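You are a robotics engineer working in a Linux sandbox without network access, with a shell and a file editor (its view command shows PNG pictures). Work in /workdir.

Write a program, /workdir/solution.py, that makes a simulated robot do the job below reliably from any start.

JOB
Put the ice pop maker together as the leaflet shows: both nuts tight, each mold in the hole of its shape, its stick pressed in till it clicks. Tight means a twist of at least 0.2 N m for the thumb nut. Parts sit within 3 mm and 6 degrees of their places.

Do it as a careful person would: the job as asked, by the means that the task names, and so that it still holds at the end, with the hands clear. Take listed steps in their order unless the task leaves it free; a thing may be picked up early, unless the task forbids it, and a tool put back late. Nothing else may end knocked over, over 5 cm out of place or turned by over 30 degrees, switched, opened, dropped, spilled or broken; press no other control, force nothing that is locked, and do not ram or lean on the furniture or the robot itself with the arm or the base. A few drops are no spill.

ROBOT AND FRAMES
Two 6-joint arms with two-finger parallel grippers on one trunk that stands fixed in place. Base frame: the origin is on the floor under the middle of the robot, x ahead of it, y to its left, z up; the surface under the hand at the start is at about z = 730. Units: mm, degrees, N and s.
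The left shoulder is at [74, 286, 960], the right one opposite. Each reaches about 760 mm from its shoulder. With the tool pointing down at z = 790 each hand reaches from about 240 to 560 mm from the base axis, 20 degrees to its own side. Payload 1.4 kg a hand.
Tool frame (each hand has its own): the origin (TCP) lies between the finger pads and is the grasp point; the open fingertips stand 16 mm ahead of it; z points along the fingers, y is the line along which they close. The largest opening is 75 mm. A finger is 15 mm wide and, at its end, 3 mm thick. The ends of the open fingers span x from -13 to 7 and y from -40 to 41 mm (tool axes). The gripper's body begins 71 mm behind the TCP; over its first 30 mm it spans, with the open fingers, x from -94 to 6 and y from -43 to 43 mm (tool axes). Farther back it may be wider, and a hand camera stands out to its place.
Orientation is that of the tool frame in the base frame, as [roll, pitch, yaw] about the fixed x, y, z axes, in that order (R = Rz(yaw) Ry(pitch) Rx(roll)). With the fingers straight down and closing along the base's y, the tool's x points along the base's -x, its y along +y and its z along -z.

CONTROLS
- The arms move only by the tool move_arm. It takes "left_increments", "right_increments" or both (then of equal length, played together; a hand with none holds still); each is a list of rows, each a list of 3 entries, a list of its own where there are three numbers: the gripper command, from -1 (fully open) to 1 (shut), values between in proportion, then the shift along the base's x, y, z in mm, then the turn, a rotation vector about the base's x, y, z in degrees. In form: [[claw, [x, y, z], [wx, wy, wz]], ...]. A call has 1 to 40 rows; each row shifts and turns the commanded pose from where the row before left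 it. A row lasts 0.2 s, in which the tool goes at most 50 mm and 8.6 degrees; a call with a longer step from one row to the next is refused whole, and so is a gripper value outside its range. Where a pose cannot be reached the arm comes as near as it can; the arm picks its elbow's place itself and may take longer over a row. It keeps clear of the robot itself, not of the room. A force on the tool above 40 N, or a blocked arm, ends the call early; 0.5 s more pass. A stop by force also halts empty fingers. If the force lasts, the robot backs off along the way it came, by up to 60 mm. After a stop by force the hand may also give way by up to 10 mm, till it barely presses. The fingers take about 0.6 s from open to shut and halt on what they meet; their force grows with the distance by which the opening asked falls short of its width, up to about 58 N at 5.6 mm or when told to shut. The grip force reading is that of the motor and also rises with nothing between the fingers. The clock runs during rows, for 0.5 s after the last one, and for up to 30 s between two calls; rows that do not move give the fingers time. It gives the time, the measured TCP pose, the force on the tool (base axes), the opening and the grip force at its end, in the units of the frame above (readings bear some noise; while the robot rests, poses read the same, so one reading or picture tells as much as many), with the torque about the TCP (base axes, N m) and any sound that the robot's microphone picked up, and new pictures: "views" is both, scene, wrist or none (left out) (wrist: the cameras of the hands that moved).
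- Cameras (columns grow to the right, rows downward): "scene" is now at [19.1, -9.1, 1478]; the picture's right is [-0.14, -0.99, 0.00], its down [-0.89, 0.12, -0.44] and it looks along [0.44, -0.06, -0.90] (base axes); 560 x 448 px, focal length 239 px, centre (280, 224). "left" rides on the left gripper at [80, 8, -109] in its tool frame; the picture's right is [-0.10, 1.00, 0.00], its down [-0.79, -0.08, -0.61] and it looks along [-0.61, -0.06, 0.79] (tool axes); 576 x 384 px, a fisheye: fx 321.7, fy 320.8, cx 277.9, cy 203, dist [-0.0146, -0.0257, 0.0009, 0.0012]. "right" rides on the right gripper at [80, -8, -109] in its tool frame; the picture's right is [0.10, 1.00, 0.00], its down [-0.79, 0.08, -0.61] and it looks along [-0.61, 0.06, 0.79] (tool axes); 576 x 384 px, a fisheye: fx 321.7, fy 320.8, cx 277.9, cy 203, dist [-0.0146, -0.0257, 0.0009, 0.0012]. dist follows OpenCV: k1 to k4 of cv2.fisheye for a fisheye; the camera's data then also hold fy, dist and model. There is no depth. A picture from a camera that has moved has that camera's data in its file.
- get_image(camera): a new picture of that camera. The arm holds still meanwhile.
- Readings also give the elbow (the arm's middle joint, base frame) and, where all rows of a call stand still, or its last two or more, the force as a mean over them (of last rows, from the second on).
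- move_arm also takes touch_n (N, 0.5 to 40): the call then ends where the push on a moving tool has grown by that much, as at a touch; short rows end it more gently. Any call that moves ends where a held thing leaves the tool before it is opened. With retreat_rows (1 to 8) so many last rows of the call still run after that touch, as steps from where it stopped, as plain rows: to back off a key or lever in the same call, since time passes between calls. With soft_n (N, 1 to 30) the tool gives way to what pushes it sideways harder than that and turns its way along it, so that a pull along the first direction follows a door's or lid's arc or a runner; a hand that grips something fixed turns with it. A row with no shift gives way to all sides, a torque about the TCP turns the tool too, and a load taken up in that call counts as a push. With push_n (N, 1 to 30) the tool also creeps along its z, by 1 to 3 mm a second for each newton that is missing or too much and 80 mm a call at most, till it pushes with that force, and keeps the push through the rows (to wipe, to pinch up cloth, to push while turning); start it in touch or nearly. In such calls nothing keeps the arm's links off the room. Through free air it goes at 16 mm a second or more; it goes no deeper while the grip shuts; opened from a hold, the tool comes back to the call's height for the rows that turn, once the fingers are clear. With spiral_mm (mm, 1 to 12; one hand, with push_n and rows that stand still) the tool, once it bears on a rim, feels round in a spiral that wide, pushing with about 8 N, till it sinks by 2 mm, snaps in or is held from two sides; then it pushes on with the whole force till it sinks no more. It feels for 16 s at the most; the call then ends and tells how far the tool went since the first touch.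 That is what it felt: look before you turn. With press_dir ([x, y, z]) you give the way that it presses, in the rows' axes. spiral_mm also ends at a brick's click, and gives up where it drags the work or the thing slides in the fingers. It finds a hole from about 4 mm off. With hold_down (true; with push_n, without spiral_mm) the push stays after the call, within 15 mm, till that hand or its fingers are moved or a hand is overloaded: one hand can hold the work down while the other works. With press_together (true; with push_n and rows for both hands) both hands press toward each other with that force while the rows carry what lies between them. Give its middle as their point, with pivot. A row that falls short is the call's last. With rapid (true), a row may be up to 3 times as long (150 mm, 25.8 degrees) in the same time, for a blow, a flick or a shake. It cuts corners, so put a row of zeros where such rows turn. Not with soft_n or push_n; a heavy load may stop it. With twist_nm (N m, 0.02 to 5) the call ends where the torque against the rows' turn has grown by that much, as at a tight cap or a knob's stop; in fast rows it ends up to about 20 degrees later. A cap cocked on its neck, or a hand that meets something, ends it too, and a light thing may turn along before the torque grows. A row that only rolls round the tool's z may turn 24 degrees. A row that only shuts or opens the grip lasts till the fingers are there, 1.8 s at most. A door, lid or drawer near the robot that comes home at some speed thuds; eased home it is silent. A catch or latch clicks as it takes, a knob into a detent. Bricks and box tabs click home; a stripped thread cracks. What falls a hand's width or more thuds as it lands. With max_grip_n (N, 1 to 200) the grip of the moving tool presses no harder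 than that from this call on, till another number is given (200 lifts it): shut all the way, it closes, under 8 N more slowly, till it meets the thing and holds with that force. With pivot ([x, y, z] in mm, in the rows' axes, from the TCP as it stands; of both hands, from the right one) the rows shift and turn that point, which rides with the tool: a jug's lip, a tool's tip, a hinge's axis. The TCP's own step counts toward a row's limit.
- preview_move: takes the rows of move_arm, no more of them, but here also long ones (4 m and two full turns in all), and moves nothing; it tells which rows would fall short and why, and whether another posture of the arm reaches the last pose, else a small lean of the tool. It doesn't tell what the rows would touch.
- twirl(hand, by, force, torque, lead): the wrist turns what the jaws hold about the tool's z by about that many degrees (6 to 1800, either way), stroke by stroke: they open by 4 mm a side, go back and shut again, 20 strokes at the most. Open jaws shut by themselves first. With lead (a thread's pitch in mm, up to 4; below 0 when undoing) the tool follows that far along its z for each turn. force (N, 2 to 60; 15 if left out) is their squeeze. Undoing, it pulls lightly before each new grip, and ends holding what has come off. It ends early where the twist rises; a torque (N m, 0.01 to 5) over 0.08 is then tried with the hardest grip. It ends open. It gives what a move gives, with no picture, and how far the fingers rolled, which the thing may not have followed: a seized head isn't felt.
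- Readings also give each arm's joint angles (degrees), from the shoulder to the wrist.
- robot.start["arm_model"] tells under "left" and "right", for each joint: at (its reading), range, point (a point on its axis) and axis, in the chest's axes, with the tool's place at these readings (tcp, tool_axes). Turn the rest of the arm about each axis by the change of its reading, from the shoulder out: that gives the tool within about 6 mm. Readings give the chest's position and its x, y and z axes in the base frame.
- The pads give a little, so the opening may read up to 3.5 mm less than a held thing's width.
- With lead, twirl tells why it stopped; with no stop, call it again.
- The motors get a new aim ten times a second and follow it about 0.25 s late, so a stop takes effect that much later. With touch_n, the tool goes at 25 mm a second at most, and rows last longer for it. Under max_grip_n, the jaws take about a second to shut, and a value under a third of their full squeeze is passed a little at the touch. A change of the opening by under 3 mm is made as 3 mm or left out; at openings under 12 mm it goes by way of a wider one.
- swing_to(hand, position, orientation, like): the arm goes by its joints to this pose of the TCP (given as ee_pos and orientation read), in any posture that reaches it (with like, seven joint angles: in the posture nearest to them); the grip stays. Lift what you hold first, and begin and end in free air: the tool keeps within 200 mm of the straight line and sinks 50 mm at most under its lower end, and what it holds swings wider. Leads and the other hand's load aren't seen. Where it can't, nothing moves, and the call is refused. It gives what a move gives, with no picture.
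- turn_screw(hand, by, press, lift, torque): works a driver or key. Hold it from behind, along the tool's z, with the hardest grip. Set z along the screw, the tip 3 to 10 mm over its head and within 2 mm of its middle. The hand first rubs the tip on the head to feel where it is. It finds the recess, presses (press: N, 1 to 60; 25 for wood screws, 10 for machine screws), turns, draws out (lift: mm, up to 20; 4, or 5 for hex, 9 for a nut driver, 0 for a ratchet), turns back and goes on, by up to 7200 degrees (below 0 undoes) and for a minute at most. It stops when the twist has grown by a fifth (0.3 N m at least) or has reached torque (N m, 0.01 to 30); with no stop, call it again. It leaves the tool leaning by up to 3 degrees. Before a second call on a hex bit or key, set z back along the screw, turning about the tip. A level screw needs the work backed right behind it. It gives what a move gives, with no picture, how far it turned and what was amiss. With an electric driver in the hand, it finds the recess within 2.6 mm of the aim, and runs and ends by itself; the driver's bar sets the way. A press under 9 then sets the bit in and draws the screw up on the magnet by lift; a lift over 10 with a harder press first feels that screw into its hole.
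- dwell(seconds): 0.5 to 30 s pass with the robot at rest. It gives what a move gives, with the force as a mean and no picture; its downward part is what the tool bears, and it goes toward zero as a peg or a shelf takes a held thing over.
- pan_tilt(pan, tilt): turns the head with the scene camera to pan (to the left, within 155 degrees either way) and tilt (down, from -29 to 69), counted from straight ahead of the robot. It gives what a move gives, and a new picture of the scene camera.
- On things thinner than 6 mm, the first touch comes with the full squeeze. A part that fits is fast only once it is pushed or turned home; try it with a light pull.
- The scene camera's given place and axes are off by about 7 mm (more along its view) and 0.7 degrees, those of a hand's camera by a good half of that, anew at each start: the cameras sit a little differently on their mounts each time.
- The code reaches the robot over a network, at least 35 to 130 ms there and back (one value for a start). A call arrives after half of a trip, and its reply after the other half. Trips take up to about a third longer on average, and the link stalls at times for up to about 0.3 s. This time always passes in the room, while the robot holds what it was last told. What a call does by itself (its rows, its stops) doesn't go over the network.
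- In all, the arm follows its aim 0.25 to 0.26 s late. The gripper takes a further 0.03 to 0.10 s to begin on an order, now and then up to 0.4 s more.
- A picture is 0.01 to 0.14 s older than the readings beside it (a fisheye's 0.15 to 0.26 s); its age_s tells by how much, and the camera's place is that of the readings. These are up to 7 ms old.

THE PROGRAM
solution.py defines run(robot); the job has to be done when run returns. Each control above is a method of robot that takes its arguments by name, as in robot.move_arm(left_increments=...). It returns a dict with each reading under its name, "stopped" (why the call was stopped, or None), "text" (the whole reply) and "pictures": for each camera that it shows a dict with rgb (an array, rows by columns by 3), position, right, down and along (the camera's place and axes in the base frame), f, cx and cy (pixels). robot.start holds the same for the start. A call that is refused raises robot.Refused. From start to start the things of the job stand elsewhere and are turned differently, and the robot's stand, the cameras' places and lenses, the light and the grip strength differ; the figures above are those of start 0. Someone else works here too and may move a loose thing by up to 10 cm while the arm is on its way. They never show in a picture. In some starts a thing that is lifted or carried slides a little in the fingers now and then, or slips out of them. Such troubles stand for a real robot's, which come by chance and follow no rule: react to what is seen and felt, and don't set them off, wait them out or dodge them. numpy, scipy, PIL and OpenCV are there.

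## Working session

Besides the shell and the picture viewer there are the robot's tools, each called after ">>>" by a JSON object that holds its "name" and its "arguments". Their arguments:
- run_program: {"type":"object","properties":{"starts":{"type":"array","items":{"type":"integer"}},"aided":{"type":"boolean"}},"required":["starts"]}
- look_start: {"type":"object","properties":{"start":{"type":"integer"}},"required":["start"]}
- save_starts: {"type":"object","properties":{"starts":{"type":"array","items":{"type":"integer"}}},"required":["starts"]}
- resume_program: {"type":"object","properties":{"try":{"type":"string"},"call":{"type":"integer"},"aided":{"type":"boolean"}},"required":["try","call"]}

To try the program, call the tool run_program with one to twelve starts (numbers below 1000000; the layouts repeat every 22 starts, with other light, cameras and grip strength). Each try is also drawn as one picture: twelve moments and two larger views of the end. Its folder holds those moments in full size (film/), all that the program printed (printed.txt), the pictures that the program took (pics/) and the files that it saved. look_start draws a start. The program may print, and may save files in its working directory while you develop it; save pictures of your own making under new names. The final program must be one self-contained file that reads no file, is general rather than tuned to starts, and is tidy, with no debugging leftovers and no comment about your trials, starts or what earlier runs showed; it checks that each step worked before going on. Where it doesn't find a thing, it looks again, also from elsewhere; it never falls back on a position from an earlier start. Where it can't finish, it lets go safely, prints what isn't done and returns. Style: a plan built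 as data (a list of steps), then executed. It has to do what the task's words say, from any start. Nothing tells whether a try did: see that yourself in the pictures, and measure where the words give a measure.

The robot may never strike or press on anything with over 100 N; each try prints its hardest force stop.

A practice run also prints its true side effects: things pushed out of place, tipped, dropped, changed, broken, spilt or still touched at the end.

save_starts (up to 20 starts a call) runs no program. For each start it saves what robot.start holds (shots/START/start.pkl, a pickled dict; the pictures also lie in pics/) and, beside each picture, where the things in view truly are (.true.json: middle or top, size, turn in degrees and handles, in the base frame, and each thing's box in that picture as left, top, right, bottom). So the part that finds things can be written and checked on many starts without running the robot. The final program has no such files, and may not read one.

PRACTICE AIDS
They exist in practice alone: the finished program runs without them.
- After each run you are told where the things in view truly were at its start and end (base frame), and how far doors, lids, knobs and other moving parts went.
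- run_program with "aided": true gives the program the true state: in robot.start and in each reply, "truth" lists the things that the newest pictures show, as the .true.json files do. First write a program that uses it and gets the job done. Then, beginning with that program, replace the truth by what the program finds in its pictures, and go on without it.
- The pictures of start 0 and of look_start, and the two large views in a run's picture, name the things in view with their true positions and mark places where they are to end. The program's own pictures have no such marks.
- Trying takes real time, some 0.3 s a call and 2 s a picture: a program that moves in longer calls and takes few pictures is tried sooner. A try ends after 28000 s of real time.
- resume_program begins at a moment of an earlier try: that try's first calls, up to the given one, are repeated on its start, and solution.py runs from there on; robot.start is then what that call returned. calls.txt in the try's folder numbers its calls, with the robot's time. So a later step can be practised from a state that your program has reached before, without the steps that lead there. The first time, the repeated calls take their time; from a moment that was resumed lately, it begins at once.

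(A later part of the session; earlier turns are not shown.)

```bash
cd /workdir; cat src/a_geom.py src/b_shapes.py src/b_things.py
```

```text
"""Assembles the ice pop maker: stands, plate, nuts, molds and sticks, in the leaflet's order.

Every picture refines one estimate of the arms' errors and of the parts' poses, by fitting models
of the parts to their edges. Grasps and paths are chosen against that estimate.
Units are mm, degrees and N; a pose is a 4 x 4 matrix.
"""
import collections
import contextlib
import copy
import functools
import itertools
import math

import cv2
import numpy as np
from scipy.spatial import ConvexHull
from scipy.spatial.distance import cdist
from scipy.spatial.transform import Rotation

# ------------------------------------------------------------------ poses and arm kinematics

RAD = math.pi / 180
X, Y, Z = np.eye(3)
DOWN = np.diag([-1.0, 1.0, -1.0])
HANDS = ("left", "right")
SIDE = {"left": -1, "right": 1}
OTHER = {"left": "right", "right": "left"}
ARM_FOOT = {hand: np.array([60.0, -300.0 * side, 960.0]) for hand, side in SIDE.items()}
JOINT_RANGE = np.array([[-148, 173], [-55, 118], [2, 173], [-88, 88], [2, 178], [-118, 118]], float)
UPPER_ARM, FOREARM, WRIST = 264.0, np.array([245.0, 0.0, 60.0]), 74.0
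WRIST_TO_TCP = np.array([44.0, 0.0, 166.3])
FULL_OPEN = 75.0


def norm(v):
    return np.sqrt(np.einsum("...i,...i", v, v))


def unit(v):
    return v / np.maximum(norm(v), 1e-12)[..., None]


def skew(v):
    return np.array([[0.0, -v[2], v[1]], [v[2], 0.0, -v[0]], [-v[1], v[0], 0.0]])


def turn(rotation_vector):
    return cv2.Rodrigues(np.asarray(rotation_vector, float) * RAD)[0]


def turn_of(R):
    return Rotation.from_matrix(R).as_rotvec(degrees=True)


def rot(axis, degrees):
    """Turns about a unit axis, for one angle or an array of them."""
    a, K = np.asarray(degrees, float)[..., None, None] * RAD, skew(axis)
    return np.eye(3) + np.sin(a) * K + (1 - np.cos(a)) * (K @ K)


def pose(R=np.eye(3), at=(0, 0, 0)):
    T = np.zeros(np.broadcast_shapes(np.shape(R)[:-2], np.shape(at)[:-1]) + (4, 4))
    T[..., :3, :3], T[..., :3, 3], T[..., 3, 3] = R, at, 1
    return T


def invert(T):
    R = np.swapaxes(T[..., :3, :3], -1, -2)
    return pose(R, -(R @ T[..., :3, 3:])[..., 0])


def apply(T, points):
    """Points (3, or n x 3) as moved by a pose, or by each of an array of poses."""
    points = np.asarray(points, float)
    if points.ndim == 1:
        return T[..., :3, :3] @ points + T[..., :3, 3]
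    return points @ np.swapaxes(T[..., :3, :3], -1, -2) + T[..., None, :3, 3]


def shifted(T, by):
    return pose(T[..., :3, :3], T[..., :3, 3] + by)


def twist(change, about=np.zeros(3)):
    """The pose that shifts by change[:3] and turns by change[3:] about a point."""
    R = turn(change[3:])
    return pose(R, change[:3] + about - R @ about)


def carried(change_about, about):
    """The matrix that restates a small shift and turn about one point as one about another."""
    return np.block([[np.eye(3), skew(change_about - about) * RAD], [np.zeros((3, 3)), np.eye(3)]])


def in_axes(R):
    return np.kron(np.eye(2), R)


def gap(A, B):
    """The shift and the turn that lead from pose A to pose B."""
    return B[:3, 3] - A[:3, 3], turn_of(B[:3, :3] @ A[:3, :3].T)


def between(A, B, mm, degrees):
    """Poses along the straight way from A to B, B included, at most mm and degrees apart."""
    shift, rotation = gap(A, B)
    n = max(1, math.ceil(max(norm(shift) / mm, norm(rotation) / degrees)))
    return [pose(turn(rotation * i / n) @ A[:3, :3], A[:3, 3] + shift * i / n) for i in range(1, n + 1)]


def angle(a, b):
    return math.degrees(math.acos(np.clip(unit(a) @ unit(b), -1, 1)))


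def azimuth(v):
    return math.degrees(math.atan2(v[1], v[0]))


def links(hand, q):
    """At joint angles q (... x 6): the tool's pose, a point on each joint's axis, and the axes."""
    side = SIDE[hand]
    swing, lift, elbow, bend, lean, roll = np.moveaxis(q, -1, 0)
    R1 = rot(Z, side * swing)
    R4 = R1 @ rot(Y, lift + elbow + bend - 180)
    tool = R4 @ rot(X, -side * (lean - 90)) @ rot(Z, -side * roll) @ DOWN
    steps = [ARM_FOOT[hand] + 0 * R1[..., 0], 20 * R1[..., 0], UPPER_ARM * (R1 @ rot(Y, lift))[..., 2],
             R1 @ rot(Y, lift + elbow - 90) @ FOREARM, -WRIST * R4[..., 2], 0 * R1[..., 0]]
    points = np.cumsum(np.stack(steps, -2), -2)
    axes = np.stack([side * R1[..., 2], *[R1[..., 1]] * 3, -side * R4[..., 0], side * tool[..., 2]], -2)
    return pose(tool, points[..., 5, :] + tool @ WRIST_TO_TCP), points, axes


def joints(hand, T):
    """Joint angles for tool poses (... x 4 x 4), and the degrees left to the nearest limit."""
    side, R = SIDE[hand], T[..., :3, :3]
    wrist = T[..., :3, 3] - R @ WRIST_TO_TCP - ARM_FOOT[hand]
    swing = np.arctan2(wrist[..., 1], wrist[..., 0])
    c, s = np.cos(swing)[..., None], np.sin(swing)[..., None]
    M = R @ DOWN
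    out, across, up = c * M[..., 0, :] + s * M[..., 1, :], c * M[..., 1, :] - s * M[..., 0, :], M[..., 2, :]
    pitch = np.arctan2(out[..., 2], up[..., 2])
    lean = np.arcsin(np.clip(-across[..., 2], -1, 1))
    roll = np.arctan2(across[..., 0], across[..., 1])
    reach = np.hypot(wrist[..., 0], wrist[..., 1]) + WRIST * np.sin(pitch) - 20
    rise = wrist[..., 2] + WRIST * np.cos(pitch)
    fore = norm(FOREARM)
    cosine = (reach ** 2 + rise ** 2 - UPPER_ARM ** 2 - fore ** 2) / (2 * UPPER_ARM * fore)
    bend = np.arccos(np.clip(cosine, -1, 1))
    lift = np.arctan2(reach, rise) - np.arctan2(fore * np.sin(bend), UPPER_ARM + fore * np.cos(bend))
    elbow = bend + math.atan2(FOREARM[2], FOREARM[0])
    q = np.stack([side * swing, lift, elbow, (pitch - lift - elbow) % (2 * math.pi) - math.pi,
                  math.pi / 2 - side * lean, -side * roll], -1) / RAD
    room = np.minimum(q - JOINT_RANGE[:, 0], JOINT_RANGE[:, 1] - q).min(-1)
    return q, np.minimum(room, np.where(cosine < 1, bend / RAD - 14, -14 - 100 * (cosine - 1)))
# ------------------------------------------------------------------ shapes


def ring(length, width, radius, z, centre=(0, 0)):
    """A level rectangle with rounded corners, anticlockwise."""
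    radius = min(radius, length / 2, width / 2)
    count = 1 if radius == 0 else 8 if radius == length / 2 else 5
    arcs = []
    for k, (sx, sy) in enumerate(((1, 1), (-1, 1), (-1, -1), (1, -1))):
        a = (k + np.linspace(0, 1, count)) * math.pi / 2
        arcs.append(np.c_[sx * (length / 2 - radius) + radius * np.cos(a) + centre[0],
                          sy * (width / 2 - radius) + radius * np.sin(a) + centre[1], np.full(count, z)])
    points = np.vstack(arcs)
    return points[norm(points - np.roll(points, 1, 0)) > 1e-6]


def slab(length, width, low, high, radius=0, centre=(0, 0)):
    return np.vstack([ring(length, width, radius, low, centre), ring(length, width, radius, high, centre)])


def block(xs, ys, zs):
    return np.array(list(itertools.product(xs, ys, zs)), float)


def strew(a, b, step):
    """Points along the segment from a to b, and the share of a step that each stands for."""
    count = max(1, round(norm(b - a) / step))
    return a + (b - a) * ((np.arange(count) + 0.5) / count)[:, None], norm(b - a) / count / step


def scattered(points, count):
    """The indices of so many points that lie far from each other."""
    chosen, apart = [], np.full(len(points), np.inf)
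    for _ in range(count):
        chosen.append(apart.argmax())
        apart = np.minimum(apart, norm(points - points[chosen[-1]]))
    return chosen


class Solid:
    """A convex solid, given by its corners."""

    def __init__(self, corners):
        self.hull = ConvexHull(corners)
        self.corners = corners[self.hull.vertices]
        keep = np.unique(np.round(self.hull.equations / (1, 1, 1, 30), 3), axis=0, return_index=True)[1]
        self.normals, self.offsets = self.hull.equations[keep, :3], self.hull.equations[keep, 3]
        self.low, self.high = self.corners.min(0), self.corners.max(0)
        self.centre = (self.low + self.high) / 2
        self.radius = norm(self.corners - self.centre).max()

    def distance(self, points):
        return (points @ self.normals.T + self.offsets).max(-1)

    def skin(self, count):
        """Points spread evenly over the faces, and their normals."""
        triangles = self.hull.points[self.hull.simplices]
        sides = triangles[:, 1:] - triangles[:, :1]
        areas = np.cumsum(norm(np.cross(sides[:, 0], sides[:, 1])) / 2)
        face = np.searchsorted(areas, (np.arange(count) + 0.5) / count * areas[-1])
        mix = np.arange(count)[:, None] * (0.754878, 0.569840) % 1
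        mix = np.where(mix.sum(1, keepdims=True) > 1, 1 - mix, mix)
        return triangles[face, 0] + (mix[..., None] * sides[face]).sum(1), self.hull.equations[face, :3]

    def creases(self):
        hull = self.hull
        for face, (corners, neighbours) in enumerate(zip(hull.simplices, hull.neighbors)):
            for k, other in enumerate(neighbours):
                n1, n2 = hull.equations[face, :3], hull.equations[other, :3]
                if other > face and n1 @ n2 < 0.9995:
                    yield hull.points[corners[k - 1]], hull.points[corners[k - 2]], n1, n2


class Shape:
    """A union of convex solids. Rims outline pockets; holes go through the first solid."""

    def __init__(self, colour, solids, rims=(), holes=(), step=3.0, fitted=None):
        self.colour, self.step = colour, step
        self.solids = [Solid(corners) for corners in solids]
        self.corners = np.vstack([solid.corners for solid in self.solids])
        self.low, self.high = self.corners.min(0), self.corners.max(0)
        self.centre = (self.low + self.high) / 2
        self.radius = norm(self.corners - self.centre).max()
        self.holes = [Solid(np.vstack([loop + 50 * Z, loop - 50 * Z])) for loop in holes]
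        edges = [(k, *crease) for k, solid in enumerate(self.solids) for crease in solid.creases()]
        loops = [(loop, Z) for loop in (*rims, *holes)]
        loops += [(loop * (1, 1, 0) + self.solids[0].low * Z, -Z) for loop in holes]
        for loop, face in loops:
            edges += [(-1, a, b, face, unit(np.cross(Z, b - a))) for a, b in zip(loop, np.roll(loop, -1, 0))]
        rows = []
        for owner, a, b, n1, n2 in edges:
            points, share = strew(a, b, step)
            rows.append(np.c_[points, np.tile(np.r_[unit(b - a), n1, n2, share, owner], (len(points), 1))])
        rows = np.vstack(rows)
        for k, solid in enumerate(self.solids):
            rows = rows[(solid.distance(rows[:, :3]) > 0.05) | (rows[:, 13] == k) | (rows[:, 13] < 0)]
        self.outline = np.vstack([self.corners, rows[:, :3]])
        rows = rows[fitted(rows[:, :3])] if fitted else rows
        self.points, self.tangents, self.faces_a, self.faces_b = np.split(rows[:, :12], 4, axis=1)
        self.shares = rows[:, 12]

    @functools.lru_cache(maxsize=None)
    def skin(self, count):
        """Points spread evenly over the outside, their normals, and the area that each stands for."""
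        area = sum(solid.hull.area for solid in self.solids) / count / 12
        points, normals = map(np.vstack, zip(*(solid.skin(round(solid.hull.area / area)) for solid in self.solids)))
        outside = (self.distance(points + 0.2 * normals, 1) > 0) & (self.distance(points, 1) < 0.1)
        points, normals = points[outside], normals[outside]
        chosen = scattered(np.c_[points, 3 * normals], count)
        return points[chosen], normals[chosen], area * len(points) / count

    def probes(self):
        """The points of the edges by which nearness to other shapes is judged."""
        return self.outline[scattered(self.outline, 80 if self.radius < 110 else 220)]

    def depth(self, eye, rays, swell=-0.15):
        """How far unit rays from the eye go before they meet the shape."""
        depth = np.full(len(rays), np.inf)
        for k, solid in enumerate(self.solids):
            to_centre = solid.centre - eye
            i = np.flatnonzero(to_centre @ to_centre - (rays @ to_centre) ** 2 < (solid.radius + swell + 1) ** 2)
            if not len(i):
                continue
            slope = rays[i] @ solid.normals.T
            cut = (swell - solid.normals @ eye - solid.offsets) / np.where(abs(slope) < 1e-9, 1e-9, slope)
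            enter = np.where(slope < -1e-9, cut, 0).max(1).clip(0)
            leave = np.where(slope < -1e-9, np.inf, cut).min(1)
            hit = enter < leave
            i, enter, leave = i[hit], enter[hit], leave[hit]
            near, far = eye + rays[i] * enter[:, None], eye + rays[i] * leave[:, None]
            for hole in self.holes if k == 0 else ():
                enter[np.maximum(hole.distance(near), hole.distance(far)) < 0] = np.inf
            depth[i] = np.minimum(depth[i], enter)
        return depth

    def distance(self, points, within):
        """The distance of points from the shape, where that is less than within."""
        distance = np.full(len(points), float(within))
        for k, solid in enumerate(self.solids):
            i = np.flatnonzero(((points > solid.low - within) & (points < solid.high + within)).all(1))
            if len(i):
                own = solid.distance(points[i])
                for hole in self.holes if k == 0 else ():
                    own = np.maximum(own, -hole.distance(points[i]))
                distance[i] = np.minimum(distance[i], own)
        return distance
# ------------------------------------------------------------------ the things and the robot

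TABLE = 730.0
FORMS = {"round": ("red", 40, 40, 20), "square": ("yellow", 36, 36, 8), "flat": ("green", 48, 26, 8)}
HOLES = [(form, side * np.array([x, 43.0, 0])) for form, x in (("round", 66), ("square", 0), ("flat", -66))
         for side in (1, -1)]
STUD_X, SOCKET_FLOOR, SOCKET_TOP, STAND_TOP, STUD_TOP, PLATE_TOP = 118.0, 20.0, 35.0, 71.0, 88.0, 5.0
COLLAR, MOLD_TOP, PLUG, CAP, STICK_TOP, NUT_TOP = 72.2, 89.0, 55.4, 62.4, 108.0, 18.5
BOARD_TOP, RACK_TOP = 8.0, 71.4
RACK_HOLES = [np.array([x, y, RACK_TOP]) for x in (-75, 0, 75) for y in (15, 90)]


def section(form, grown, z, centre=(0, 0)):
    length, width, radius = FORMS[form][1:]
    return ring(length + 2 * grown, width + 2 * grown, radius + grown, z, centre)


def loft(form, *levels):
    return np.vstack([section(form, grown, z) for grown, z in levels])


def mold_shape(form):
    solids = [loft(form, (-4.6, 0), (0, COLLAR)), loft(form, (0, COLLAR), (0, MOLD_TOP)),
              loft(form, (4, COLLAR), (4, COLLAR + 2.7))]
    return Shape(FORMS[form][0], solids, rims=[section(form, -2.1, MOLD_TOP)])


def stick_shape(form):
    outline = [(7.6, CAP + 4)] + [(2.8 + 7.8 * math.cos(a), 99.9 + 7.8 * math.sin(a))
                                  for a in np.linspace(0, math.pi / 2, 5)]
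    handle = np.vstack([block((-x, x), (-5.5, 5.5), (z,)) for x, z in outline])
    plug = loft(form, (-4.7, PLUG), (-3, PLUG + 2.5), (-3, CAP))
    return Shape(FORMS[form][0], [slab(10, 3, 0, PLUG), plug, loft(form, (2, CAP), (2, CAP + 4)), handle])


def plate_shape():
    return Shape("white", [slab(272, 154, 0, PLATE_TOP, 12), slab(47, 11, PLATE_TOP, 22.5)],
                 rims=[ring(6.8, 6.8, 3.4, PLATE_TOP, (x, 0)) for x in (STUD_X, -STUD_X)],
                 holes=[section(form, 0.5, PLATE_TOP, at) for form, at in HOLES], step=4)


def base_shape():
    body = [ring(280 - 2 * inset, 160 - 2 * inset, max(7 - inset, 0.5), z)
            for inset, low in ((0, 9), (1.2, 4.5), (4.5, 1.2), (9, 0)) for z in (low, 22.5 - low)]
    sockets = [(x, 0) for x in (STUD_X, -STUD_X)]
    return Shape("sky", [np.vstack(body)] + [slab(21, 65, 22.5, SOCKET_TOP, 0, at) for at in sockets],
                 rims=[ring(14, 58, 0, SOCKET_TOP, at) for at in sockets])


def rack_shape():
    solids = [slab(288.5, 269, 0, BOARD_TOP), block((-110, 110), (-20, 125), (RACK_TOP - 4.5, RACK_TOP))]
    solids += [block((102 * end, 110 * end), (-20, 125), (BOARD_TOP, RACK_TOP - 4.5)) for end in (1, -1)]
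    solids += [slab(66.8, 22.5, BOARD_TOP, 20.4, 0, (x, -80)) for x in (0, 95)]
    return Shape("wood", solids, rims=[ring(14.6, 14.6, 7.3, RACK_TOP, at) for at in RACK_HOLES], step=5)


SHAPES = {
    "base": base_shape(),
    "plate": plate_shape(),
    "rack": rack_shape(),
    "board": Shape("wood", [slab(288.5, 278.5, 0, BOARD_TOP)]
                   + [slab(10, 120, BOARD_TOP, 20, 0, (x, 65)) for x in (100, -100)], step=5),
    "leaflet": Shape("white", [np.vstack([block((0, 4), (-210, 210), (2,)), block((157, 161), (-210, 210), (260,))])],
                     step=10),
    "platform": Shape("dark", [block((-80, 162), (-432, 432), (794, 859))], step=10,
                      fitted=lambda points: (points[:, 0] > 161) & (abs(points[:, 1]) < 400)),
    "stand": Shape("white", [slab(12.1, 56, 0, STAND_TOP), slab(5, 5, STAND_TOP, STUD_TOP, 2.5)]),
    "nut": Shape("blue", [slab(25, 25, 0, NUT_TOP, 12.5)]),
    **{form + " mold": mold_shape(form) for form in FORMS},
    **{form + " stick": stick_shape(form) for form in FORMS},
}
FIXTURES = ("leaflet", "platform")
PARTS = [kind for kind in SHAPES if kind not in ("base", "rack", "board", "plate", *FIXTURES)]
SHAPES["assembly"] = Shape("white", [slab(272, 154, 22, 96, 12), slab(184, 130, 96, 158, 12)], step=8)


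def finger_shape(side):
    """A finger in the tool's frame, its pad in the plane y = 0."""
    levels = [block(xs, (side * inner, side * outer), (z,)) for z, xs, inner, outer in (
        (15.5, (-4.5, 5.8), 0, 2.6), (12.5, (-8.5, 5.9), 0, 3.3), (-7.6, (-23, 5.1), 0, 7.2),
        (-33, (-53.2, 7), 3.1, 14.8), (-47, (-85, 7.5), 4, 21), (-66, (-94, 8), 4, 23))]
    return Shape("dark", [np.vstack(pair) for pair in zip(levels, levels[1:])], step=1.5)


ARM_BALL, UPPER_BALLS = 44.0, 10
FINGERS = {side: finger_shape(side) for side in (1, -1)}
PALM = Shape("dark", [block((-94, 6), (-44, 44), (-84, -58)), block((-94, -74), (-20, 20), (-106, -84)),
                      slab(60, 60, -170, -84, 30, (-44, 0))], step=8)
CAMERA = Shape("dark", [block((62, 96), (-25, 25), (-134, -99)), block((-20, 62), (-16, 16), (-128, -108))], step=8)
MAST = Shape("dark", [slab(80, 80, 860, 1500, 40, (-26, 0))], step=50)


def arm_balls(hand, q):
    """The centres of balls that fill an arm, each of radius ARM_BALL."""
    _, points, axes = links(hand, q)
    foot, shoulder, elbow, bend, wrist, _ = np.moveaxis(points, -2, 0)
    along = unit(bend - elbow)
    knuckle = elbow + 58 * np.cross(along, axes[..., 1, :]) + 14 * along
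    spans = ((foot - 60 * Z, shoulder, 2), (shoulder, elbow, 8), (elbow, knuckle, 2), (knuckle, bend, 8),
             (bend, wrist, 3), (wrist, wrist + 45 * SIDE[hand] * axes[..., 4, :], 2))
    return np.concatenate([np.linspace(a, b, count, axis=-2) for a, b, count in spans], -2)
```

```bash
cd /workdir; cat src/f_space.py src/g_rig.py
```

```text
# ------------------------------------------------------------------ room to move

ROOMY = 30.0


def distances(shape, points, within):
    """The least distance from a shape for each row of points."""
    return shape.distance(points.reshape(-1, 3), within).reshape(len(points), -1).min(1)


def separation(a, b, relative):
    """The distance of shape a, at each of its poses in b's frame, from shape b; ROOMY at most."""
    return np.minimum(distances(b, apply(relative, a.probes), ROOMY),
                      distances(a, apply(invert(relative), b.probes), ROOMY))


def hand_pieces(opening):
    """The pieces of a hand: shape, pose in the tool's frame, and the extra room that each is given."""
    fingers = [(FINGERS[side], pose(at=np.multiply.outer(opening, Y) * side / 2), 0) for side in (1, -1)]
    return fingers + [(PALM, np.eye(4), 3), (CAMERA, np.eye(4), 3)]


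def hand_room(poses, openings, things):
    """The room between a hand at each of some poses and some shapes, each with its pose."""
    return np.min([separation(piece, shape, invert(T) @ poses @ local) - extra
                   for piece, local, extra in hand_pieces(openings) for shape, T in things], 0)


class Space:
    """What stands in the way of one arm. The other arm counts unless it is to make way."""

    def __init__(self, world, hand, without=(), alone=False):
        self.arm, self.balls, self.floor = world.arms[hand], np.zeros((0, 3)), world.floor
        self.things = [(MAST, np.eye(4))] + [
            (body.shape, body.T) for body in world.bodies
            if body not in without and body.arm is not self.arm and not (alone and body.arm)]
        if not alone:
            other = world.arms[OTHER[hand]]
            self.add_arm(other, other.T, other.opening)

    def add_arm(self, arm, T, opening):
        self.things += [(shape, T @ local) for shape, local, _ in hand_pieces(opening)]
        self.balls = arm.balls(arm.solve(T)[0])
        return self

    def near(self, centres, radius):
        """The things that balls of that radius may come near, each with the indices of those balls."""
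        for shape, T in self.things:
            local = (centres - T[:3, 3]) @ T[:3, :3]
            which = np.flatnonzero(norm(local - local.clip(shape.low, shape.high)) < radius + ROOMY)
            if len(which):
                yield shape, T, which, local[which]

    def piece_room(self, piece, poses):
        """The room that a shape has at each of some poses."""
        room = np.minimum((poses[:, 2, :3] @ piece.probes.T).min(1) + poses[:, 2, 3] - self.floor, ROOMY)
        for shape, T, which, _ in self.near(apply(poses, piece.centre), piece.radius):
            room[which] = np.minimum(room[which], separation(piece, shape, invert(T) @ poses[which]))
        return room

    def room(self, poses, opening=None, load=None):
        """The room that the arm has with its tool at each of some poses. load is a shape and its grip."""
        arm, poses = self.arm, np.asarray(poses)
        pieces = hand_pieces(arm.opening if opening is None else opening) + ([(*load, 0)] if load else [])
        q = arm.solve(poses)[0]
        balls, close = arm.balls(q), np.flatnonzero(poses[:, 0, 3] < 330)
        others = np.concatenate([balls[:, :UPPER_BALLS], np.tile(self.balls, (len(poses), 1, 1))], 1)
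        room = np.full(len(poses), ROOMY)
        for piece, local, extra in pieces:
            own = poses @ local
            to_arms = distances(piece, apply(invert(own), others), ARM_BALL + ROOMY) - ARM_BALL
            room = np.minimum(room, np.minimum(self.piece_room(piece, own) - extra, to_arms))
            if len(close):  # The arm's controller keeps clear of the platform by the readings, not by the truth.
                own = (links(arm.hand, q)[0] @ local)[close]
                room[close] = np.minimum(room[close], separation(piece, SHAPES["platform"], own) - 2 - extra)
        moving = balls[:, 4:]
        centres, ball_room = moving.reshape(-1, 3), moving[..., 2].ravel() - self.floor
        for shape, _, which, local in self.near(centres, ARM_BALL):
            ball_room[which] = np.minimum(ball_room[which], shape.distance(local, ARM_BALL + ROOMY))
        if len(self.balls):
            ball_room = np.minimum(ball_room, cdist(centres, self.balls).min(1) - ARM_BALL)
        return np.minimum(room, ball_room.reshape(len(poses), -1).min(1) - ARM_BALL)

    def way(self, corners, load, wanted):
        """Whether the arm is free on straight lines between joint angles; near the ends it needs less room."""
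        q = np.vstack([corners[:1]] + [np.linspace(a, b, 2 + int(strides(self.arm.hand, a, b) * 2.5))[1:]
                                       for a, b in zip(corners, corners[1:])])
        poses = self.arm.nearly(q)
        room = self.room(poses, load=load)
        gone = np.r_[0, np.cumsum(norm(np.diff(poses[:, :3, 3], axis=0)))]
        needed = np.minimum(np.minimum(room[0] - 1.5 + 0.1 * gone, room[-1] - 1.5 + 0.1 * (gone[-1] - gone)), wanted)
        return (room >= needed).all()

    def route(self, T, wanted=20):
        """Joint angles through which the tool gets to T without touching anything, or None."""
        arm = self.arm
        load = arm.load and (arm.load.shape, arm.load.grip)
        goal = arm.solve(T)[0]
        if self.way(np.array([arm.q, goal]), load, wanted):
            return [arm.q, goal]
        count, routes = 150, []
        ends = np.array([arm.T, T])
        rise = CHANCE.uniform(0, 1, (count, 1)) * np.maximum(1030 - ends[:, 2, 3], 90)
        back = CHANCE.uniform(0, 1, (count, 2, 1)) ** 2 * 120 * ends[:, :3, 2]
        vias, slack = arm.solve(pose(ends[:, :3, :3], ends[:, :3, 3] + rise[..., None] * Z - back))
        for k, (first, second) in enumerate(vias):
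            if slack[k].min() > 0:
                routes.append([arm.q, first, second, goal])
            middle = (arm.q + goal) / 2 + CHANCE.normal(size=6) * (25, 25, 25, 30, 25, 15) * CHANCE.uniform(0.2, 1.2)
            if arm.solve(arm.nearly(middle))[1] > 3 and (abs(arm.solve(arm.nearly(middle))[0] - middle) < 1).all():
                routes += [[arm.q, middle, goal]] + [[arm.q, first, middle, second, goal]] * int(slack[k].min() > 0)
        routes.sort(key=lambda route: sum(strides(arm.hand, a, b) for a, b in zip(route, route[1:])))
        inner = np.vstack([route[1:-1] for route in routes])
        rooms = np.split(self.room(arm.nearly(inner), load=load), np.cumsum([len(route) - 2 for route in routes]))
        for route, room in zip(routes, rooms):
            if room.min() >= wanted and self.way(np.array(route), load, wanted):
                return route
        return self.route(T, wanted / 2) if wanted > 6 else None


def strides(hand, a, b):
    """How many rows of a call the way between two sets of joint angles takes at an easy pace."""
    poses = links(hand, np.linspace(a, b, 5))[0]
    cosines = ((poses[1:, :3, :3] * poses[:-1, :3, :3]).sum((1, 2)) - 1) / 2
    return max(norm(np.diff(poses[:, :3, 3], axis=0)).max() / 9, np.arccos(cosines.clip(-1, 1)).max() / RAD / 1.8)
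# ------------------------------------------------------------------ moving and looking

LENS = np.array([80.0, 0, -109])
SIGHT = rot(Y, -20) @ Z
PARKED = np.array([-58.0, -8, 92, 82, 90, 0])
SLIP = np.array([0.8, 0.2, 0.8, 0.6, 2.0, 0.6])
# By so many degrees a joint comes to rest short of its aim, while so much of its former lag is lost.
FRICTION, FADING = np.array([0.17, 0.35, 0.27, 0.24, 0.2, 0.16]), np.array([0.4, 0.5, 0.55, 0.2, 0.1, 0.1])
PAD, FINGERTIP = np.array([-1.0, 0, 9]), np.array([0.6, 0, 15.5])


class Failure(Exception):
    """Something did not work out; the step that it belongs to is begun again."""


def in_sight(world, T, points, without=()):
    """Which points the camera of a hand at pose T would show."""
    x, y, z = (apply(invert(T), points) - LENS).T
    seen = (z > 0) & (-x > 0.1 * z) & (-x < 0.62 * z) & (abs(y) < 0.8 * z)
    eye = apply(T, LENS)
    for body in world.bodies:
        i = np.flatnonzero(seen & (body not in without))
        seen[i] = depth_of(body.shape, body.T, eye, unit(points[i] - eye)) > norm(points[i] - eye) - 3
    return seen


class Rig:
    """The robot, with the estimate that its readings and pictures feed."""

    def __init__(self, robot):
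        self.robot, self.reply = robot, robot.start
        self.world = World(robot.start)
        self.arms = self.world.arms
        self.aims = {hand: arm.reading for hand, arm in self.arms.items()}
        self.openings = {hand: FULL_OPEN for hand in HANDS}
        self.looks = {hand: 0 for hand in HANDS}

    def call(self, name, **options):
        try:
            self.reply = getattr(self.robot, name)(**options)
        except self.robot.Refused as refusal:
            raise Failure(f"a call was refused: {refusal}") from None
        self.world.read(self.reply)
        if any(sound in str(self.reply.get("heard")) for sound in ("snap", "click")):
            for stick, arm in itertools.product(self.world.all("stick"), self.arms.values()):
                stick.clicked |= norm(apply(stick.T, 80 * Z) - arm.T[:3, 3]) < 35
        return self.reply

    def check_loads(self):
        """Fails if the fingers that held a thing have shut on nothing."""
        for arm in self.arms.values():
            body = arm.load
            if body and arm.opening < min(arm.span / 2, 4):
                self.world.put(body, shifted(body.T, (TABLE + 20 - body.centre[2]) * Z), np.ones(6))
                body.doubted = True
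                raise Failure(f"the {body.kind} has slipped out of the {arm.hand} hand")

    def row(self, hand, A, B):
        shift, rotation = gap(A, B)
        return [float(np.clip(1 - 2 * self.openings[hand] / FULL_OPEN, -1, 1)), shift.tolist(), rotation.tolist()]

    def play(self, hand, aims, **options):
        """Aims a hand's motors at some poses in turn; tells whether they went through all of them."""
        for first in range(0, len(aims), 40):
            part = aims[first:first + 40]
            rows = [self.row(hand, A, B) for A, B in zip([self.aims[hand]] + part, part)]
            reply = self.call("move_arm", **{hand + "_increments": rows}, **options)
            through = not reply["stopped"] and not any("out of reach" in key for key in reply)
            self.aims[hand] = part[-1] if through else self.arms[hand].reading
            self.check_loads()
            if not through:
                return False
        return True

    def aim_for(self, hand, T):
        """Where to aim the motors for the tool to go from where it is to the true pose T."""
        arm = self.arms[hand]
        goal, lag = joints(hand, arm.reading_for(T))[0], joints(hand, self.aims[hand])[0] - arm.q
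        moving = 1 - np.exp(-abs(goal - arm.q) / 0.3)
        return links(hand, goal + lag + moving * (FRICTION * np.sign(goal - arm.q) - FADING * lag))[0]

    def strain(self, hand):
        """How far below the tool its motors are aimed."""
        return self.arms[hand].reading[2, 3] - self.aims[hand][2, 3]

    def steer(self, hand, corners, mm, degrees, rest=1, **options):
        """Aims the motors along straight lines through some poses, by so much a row at most."""
        corners = [self.aims[hand], *corners]
        aims = [T for A, B in zip(corners, corners[1:]) for T in between(A, B, mm, degrees)]
        return self.play(hand, aims + aims[-1:] * rest, **options)

    def follow(self, hand, poses, degrees, **options):
        """Moves the tool through true poses that lie close together."""
        return self.steer(hand, [self.aim_for(hand, T) for T in poses], 20, degrees, **options)

    def slide(self, hand, T, pace=12, rest=1):
        """Moves the tool straight to T, by at most pace mm a row."""
        return self.steer(hand, [self.aim_for(hand, T)], pace, min(pace / 2, 6), rest)

    def settle(self, hand, T, mm=0.5, degrees=0.4, tries=4):
        """Takes out what the soft joints have left of the way to T."""
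        for _ in range(tries):
            shift, rotation = gap(self.arms[hand].T, T)
            if norm(shift) < mm and norm(rotation) < degrees:
                break
            self.slide(hand, T)

    def relax(self, hand):
        """Aims the motors at where the tool is, so that it presses on nothing."""
        self.steer(hand, [self.arms[hand].reading], 12, 6, 0)

    def travel(self, hand, T, alone=True):
        """Takes the tool to T by a free way, as a rule after the other arm has made room."""
        arm = self.arms[hand]
        if alone:
            self.park(OTHER[hand])
        route = Space(self.world, hand).route(T) if arm.solve(T)[1] > 0 else None
        if route is None:
            raise Failure(f"the {hand} hand finds no free way")
        route[0], route[-1] = (joints(hand, each)[0] for each in (self.aims[hand], arm.reading_for(T)))
        aims = []
        for a, b in zip(route, route[1:]):
            count = strides(hand, a, b) + 2
            times = np.linspace(0, 1, 200)
            speeds = np.cumsum(np.minimum(np.minimum(times, 1 - times) * count / 2, 1) + 0.01)
            shares = np.interp(np.linspace(0, 1, math.ceil(count) + 1), times, speeds - speeds[0])[1:]
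            aims += list(links(hand, a + (b - a) * (shares / shares[-1])[:, None])[0])
        if not self.steer(hand, aims, 49, 8.5, 0):
            raise Failure(f"the {hand} arm was stopped on its way: {self.reply['stopped']}")

    def park(self, hand):
        arm = self.arms[hand]
        if abs(arm.q - PARKED).max() > 5:
            self.travel(hand, arm.nearly(PARKED), alone=False)

    def open_to(self, hand, opening, **options):
        self.openings[hand] = min(opening, FULL_OPEN)
        self.play(hand, [self.aims[hand]] * 2, **options)

    def snap(self, hand):
        """A picture of a hand's camera, once the arm is at rest."""
        self.play(hand, [self.aims[hand]], views="wrist")
        return self.world.picture(hand, self.reply["pictures"][hand])

    def look(self, hand):
        """Takes a picture and refines the estimate by it."""
        world, arm, pictures = self.world, self.arms[hand], [self.snap(hand)]
        self.looks[hand] += 1
        if arm.load:
            world.loosen([arm.load], SLIP, arm.T[:3, :3], apply(arm.T, PAD))
        world.fit(pictures, with_fingers=self.looks[hand] < 5)
        if arm.load and arm.load.support < 0.5:
            world.loosen([arm.load], 5 * SLIP, arm.T[:3, :3], apply(arm.T, PAD))
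            world.fit(pictures, [arm.load])
        world.watch(pictures)
        return pictures

    def overview(self):
        """A picture of the head camera with both arms out of its way."""
        for hand in HANDS:
            self.park(hand)
        return self.world.picture("scene", self.call("pan_tilt", pan=0, tilt=60)["pictures"]["scene"])

    def viewpoints(self, hand, targets, near, flattest, count=140):
        """Free poses, at random, from which a hand's camera looks at one of the targets."""
        arm, tries = self.arms[hand], 40 * count
        R = rot(Z, CHANCE.uniform(0, 360, tries)) @ rot(Y, CHANCE.uniform(0, 90, tries))
        R = R @ rot(Z, CHANCE.uniform(0, 360, tries)) @ DOWN
        sight, targets = R @ SIGHT, targets[CHANCE.integers(len(targets), size=tries)]
        poses = pose(R, targets - sight * CHANCE.uniform(near, 380, (tries, 1)) - R @ LENS)
        slope = np.arccos(-sight[:, 2]) / RAD
        poses = poses[(arm.solve(poses)[1] > 6) & (slope < flattest)][:3 * count]
        if len(poses):
            load = arm.load and (arm.load.shape, arm.load.grip)
            poses = poses[Space(self.world, hand).room(poses, load=load) > 24]
        return poses[:count]

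    def scan(self, hand, points, most, earlier=(), near=220, flattest=60):
        """Takes pictures until each of the points was seen from several sides, or so many are taken."""
        arm, pictures = self.arms[hand], []
        self.park(OTHER[hand])
        poses = self.viewpoints(hand, points, near, flattest)
        if not len(poses):
            return pictures
        to_eyes = apply(poses, LENS)[:, None] - points
        worth = np.array([in_sight(self.world, T, points) for T in poses]) * np.minimum(290 / norm(to_eyes), 1) ** 2

        def discount(T):
            to_eye = apply(T, LENS) - points
            apart = np.arccos((unit(to_eyes) * unit(to_eye)).sum(-1).clip(-1, 1)) / RAD
            worth[:] *= 1 - in_sight(self.world, T, points) * (norm(to_eye) < 420) * (1 - 0.5 * ramp(apart, 10, 45))

        for picture in earlier:
            if picture.name in HANDS:
                discount(picture.tool)
        while len(pictures) < most and worth.sum(1).max() > 0.02 * len(points):
            best = (worth.sum(1) / (1 + 0.002 * abs(arm.solve(poses)[0] - arm.q).max(1))).argmax()
            self.travel(hand, poses[best])
            pictures += self.look(hand)
            discount(poses[best])
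        return pictures
```

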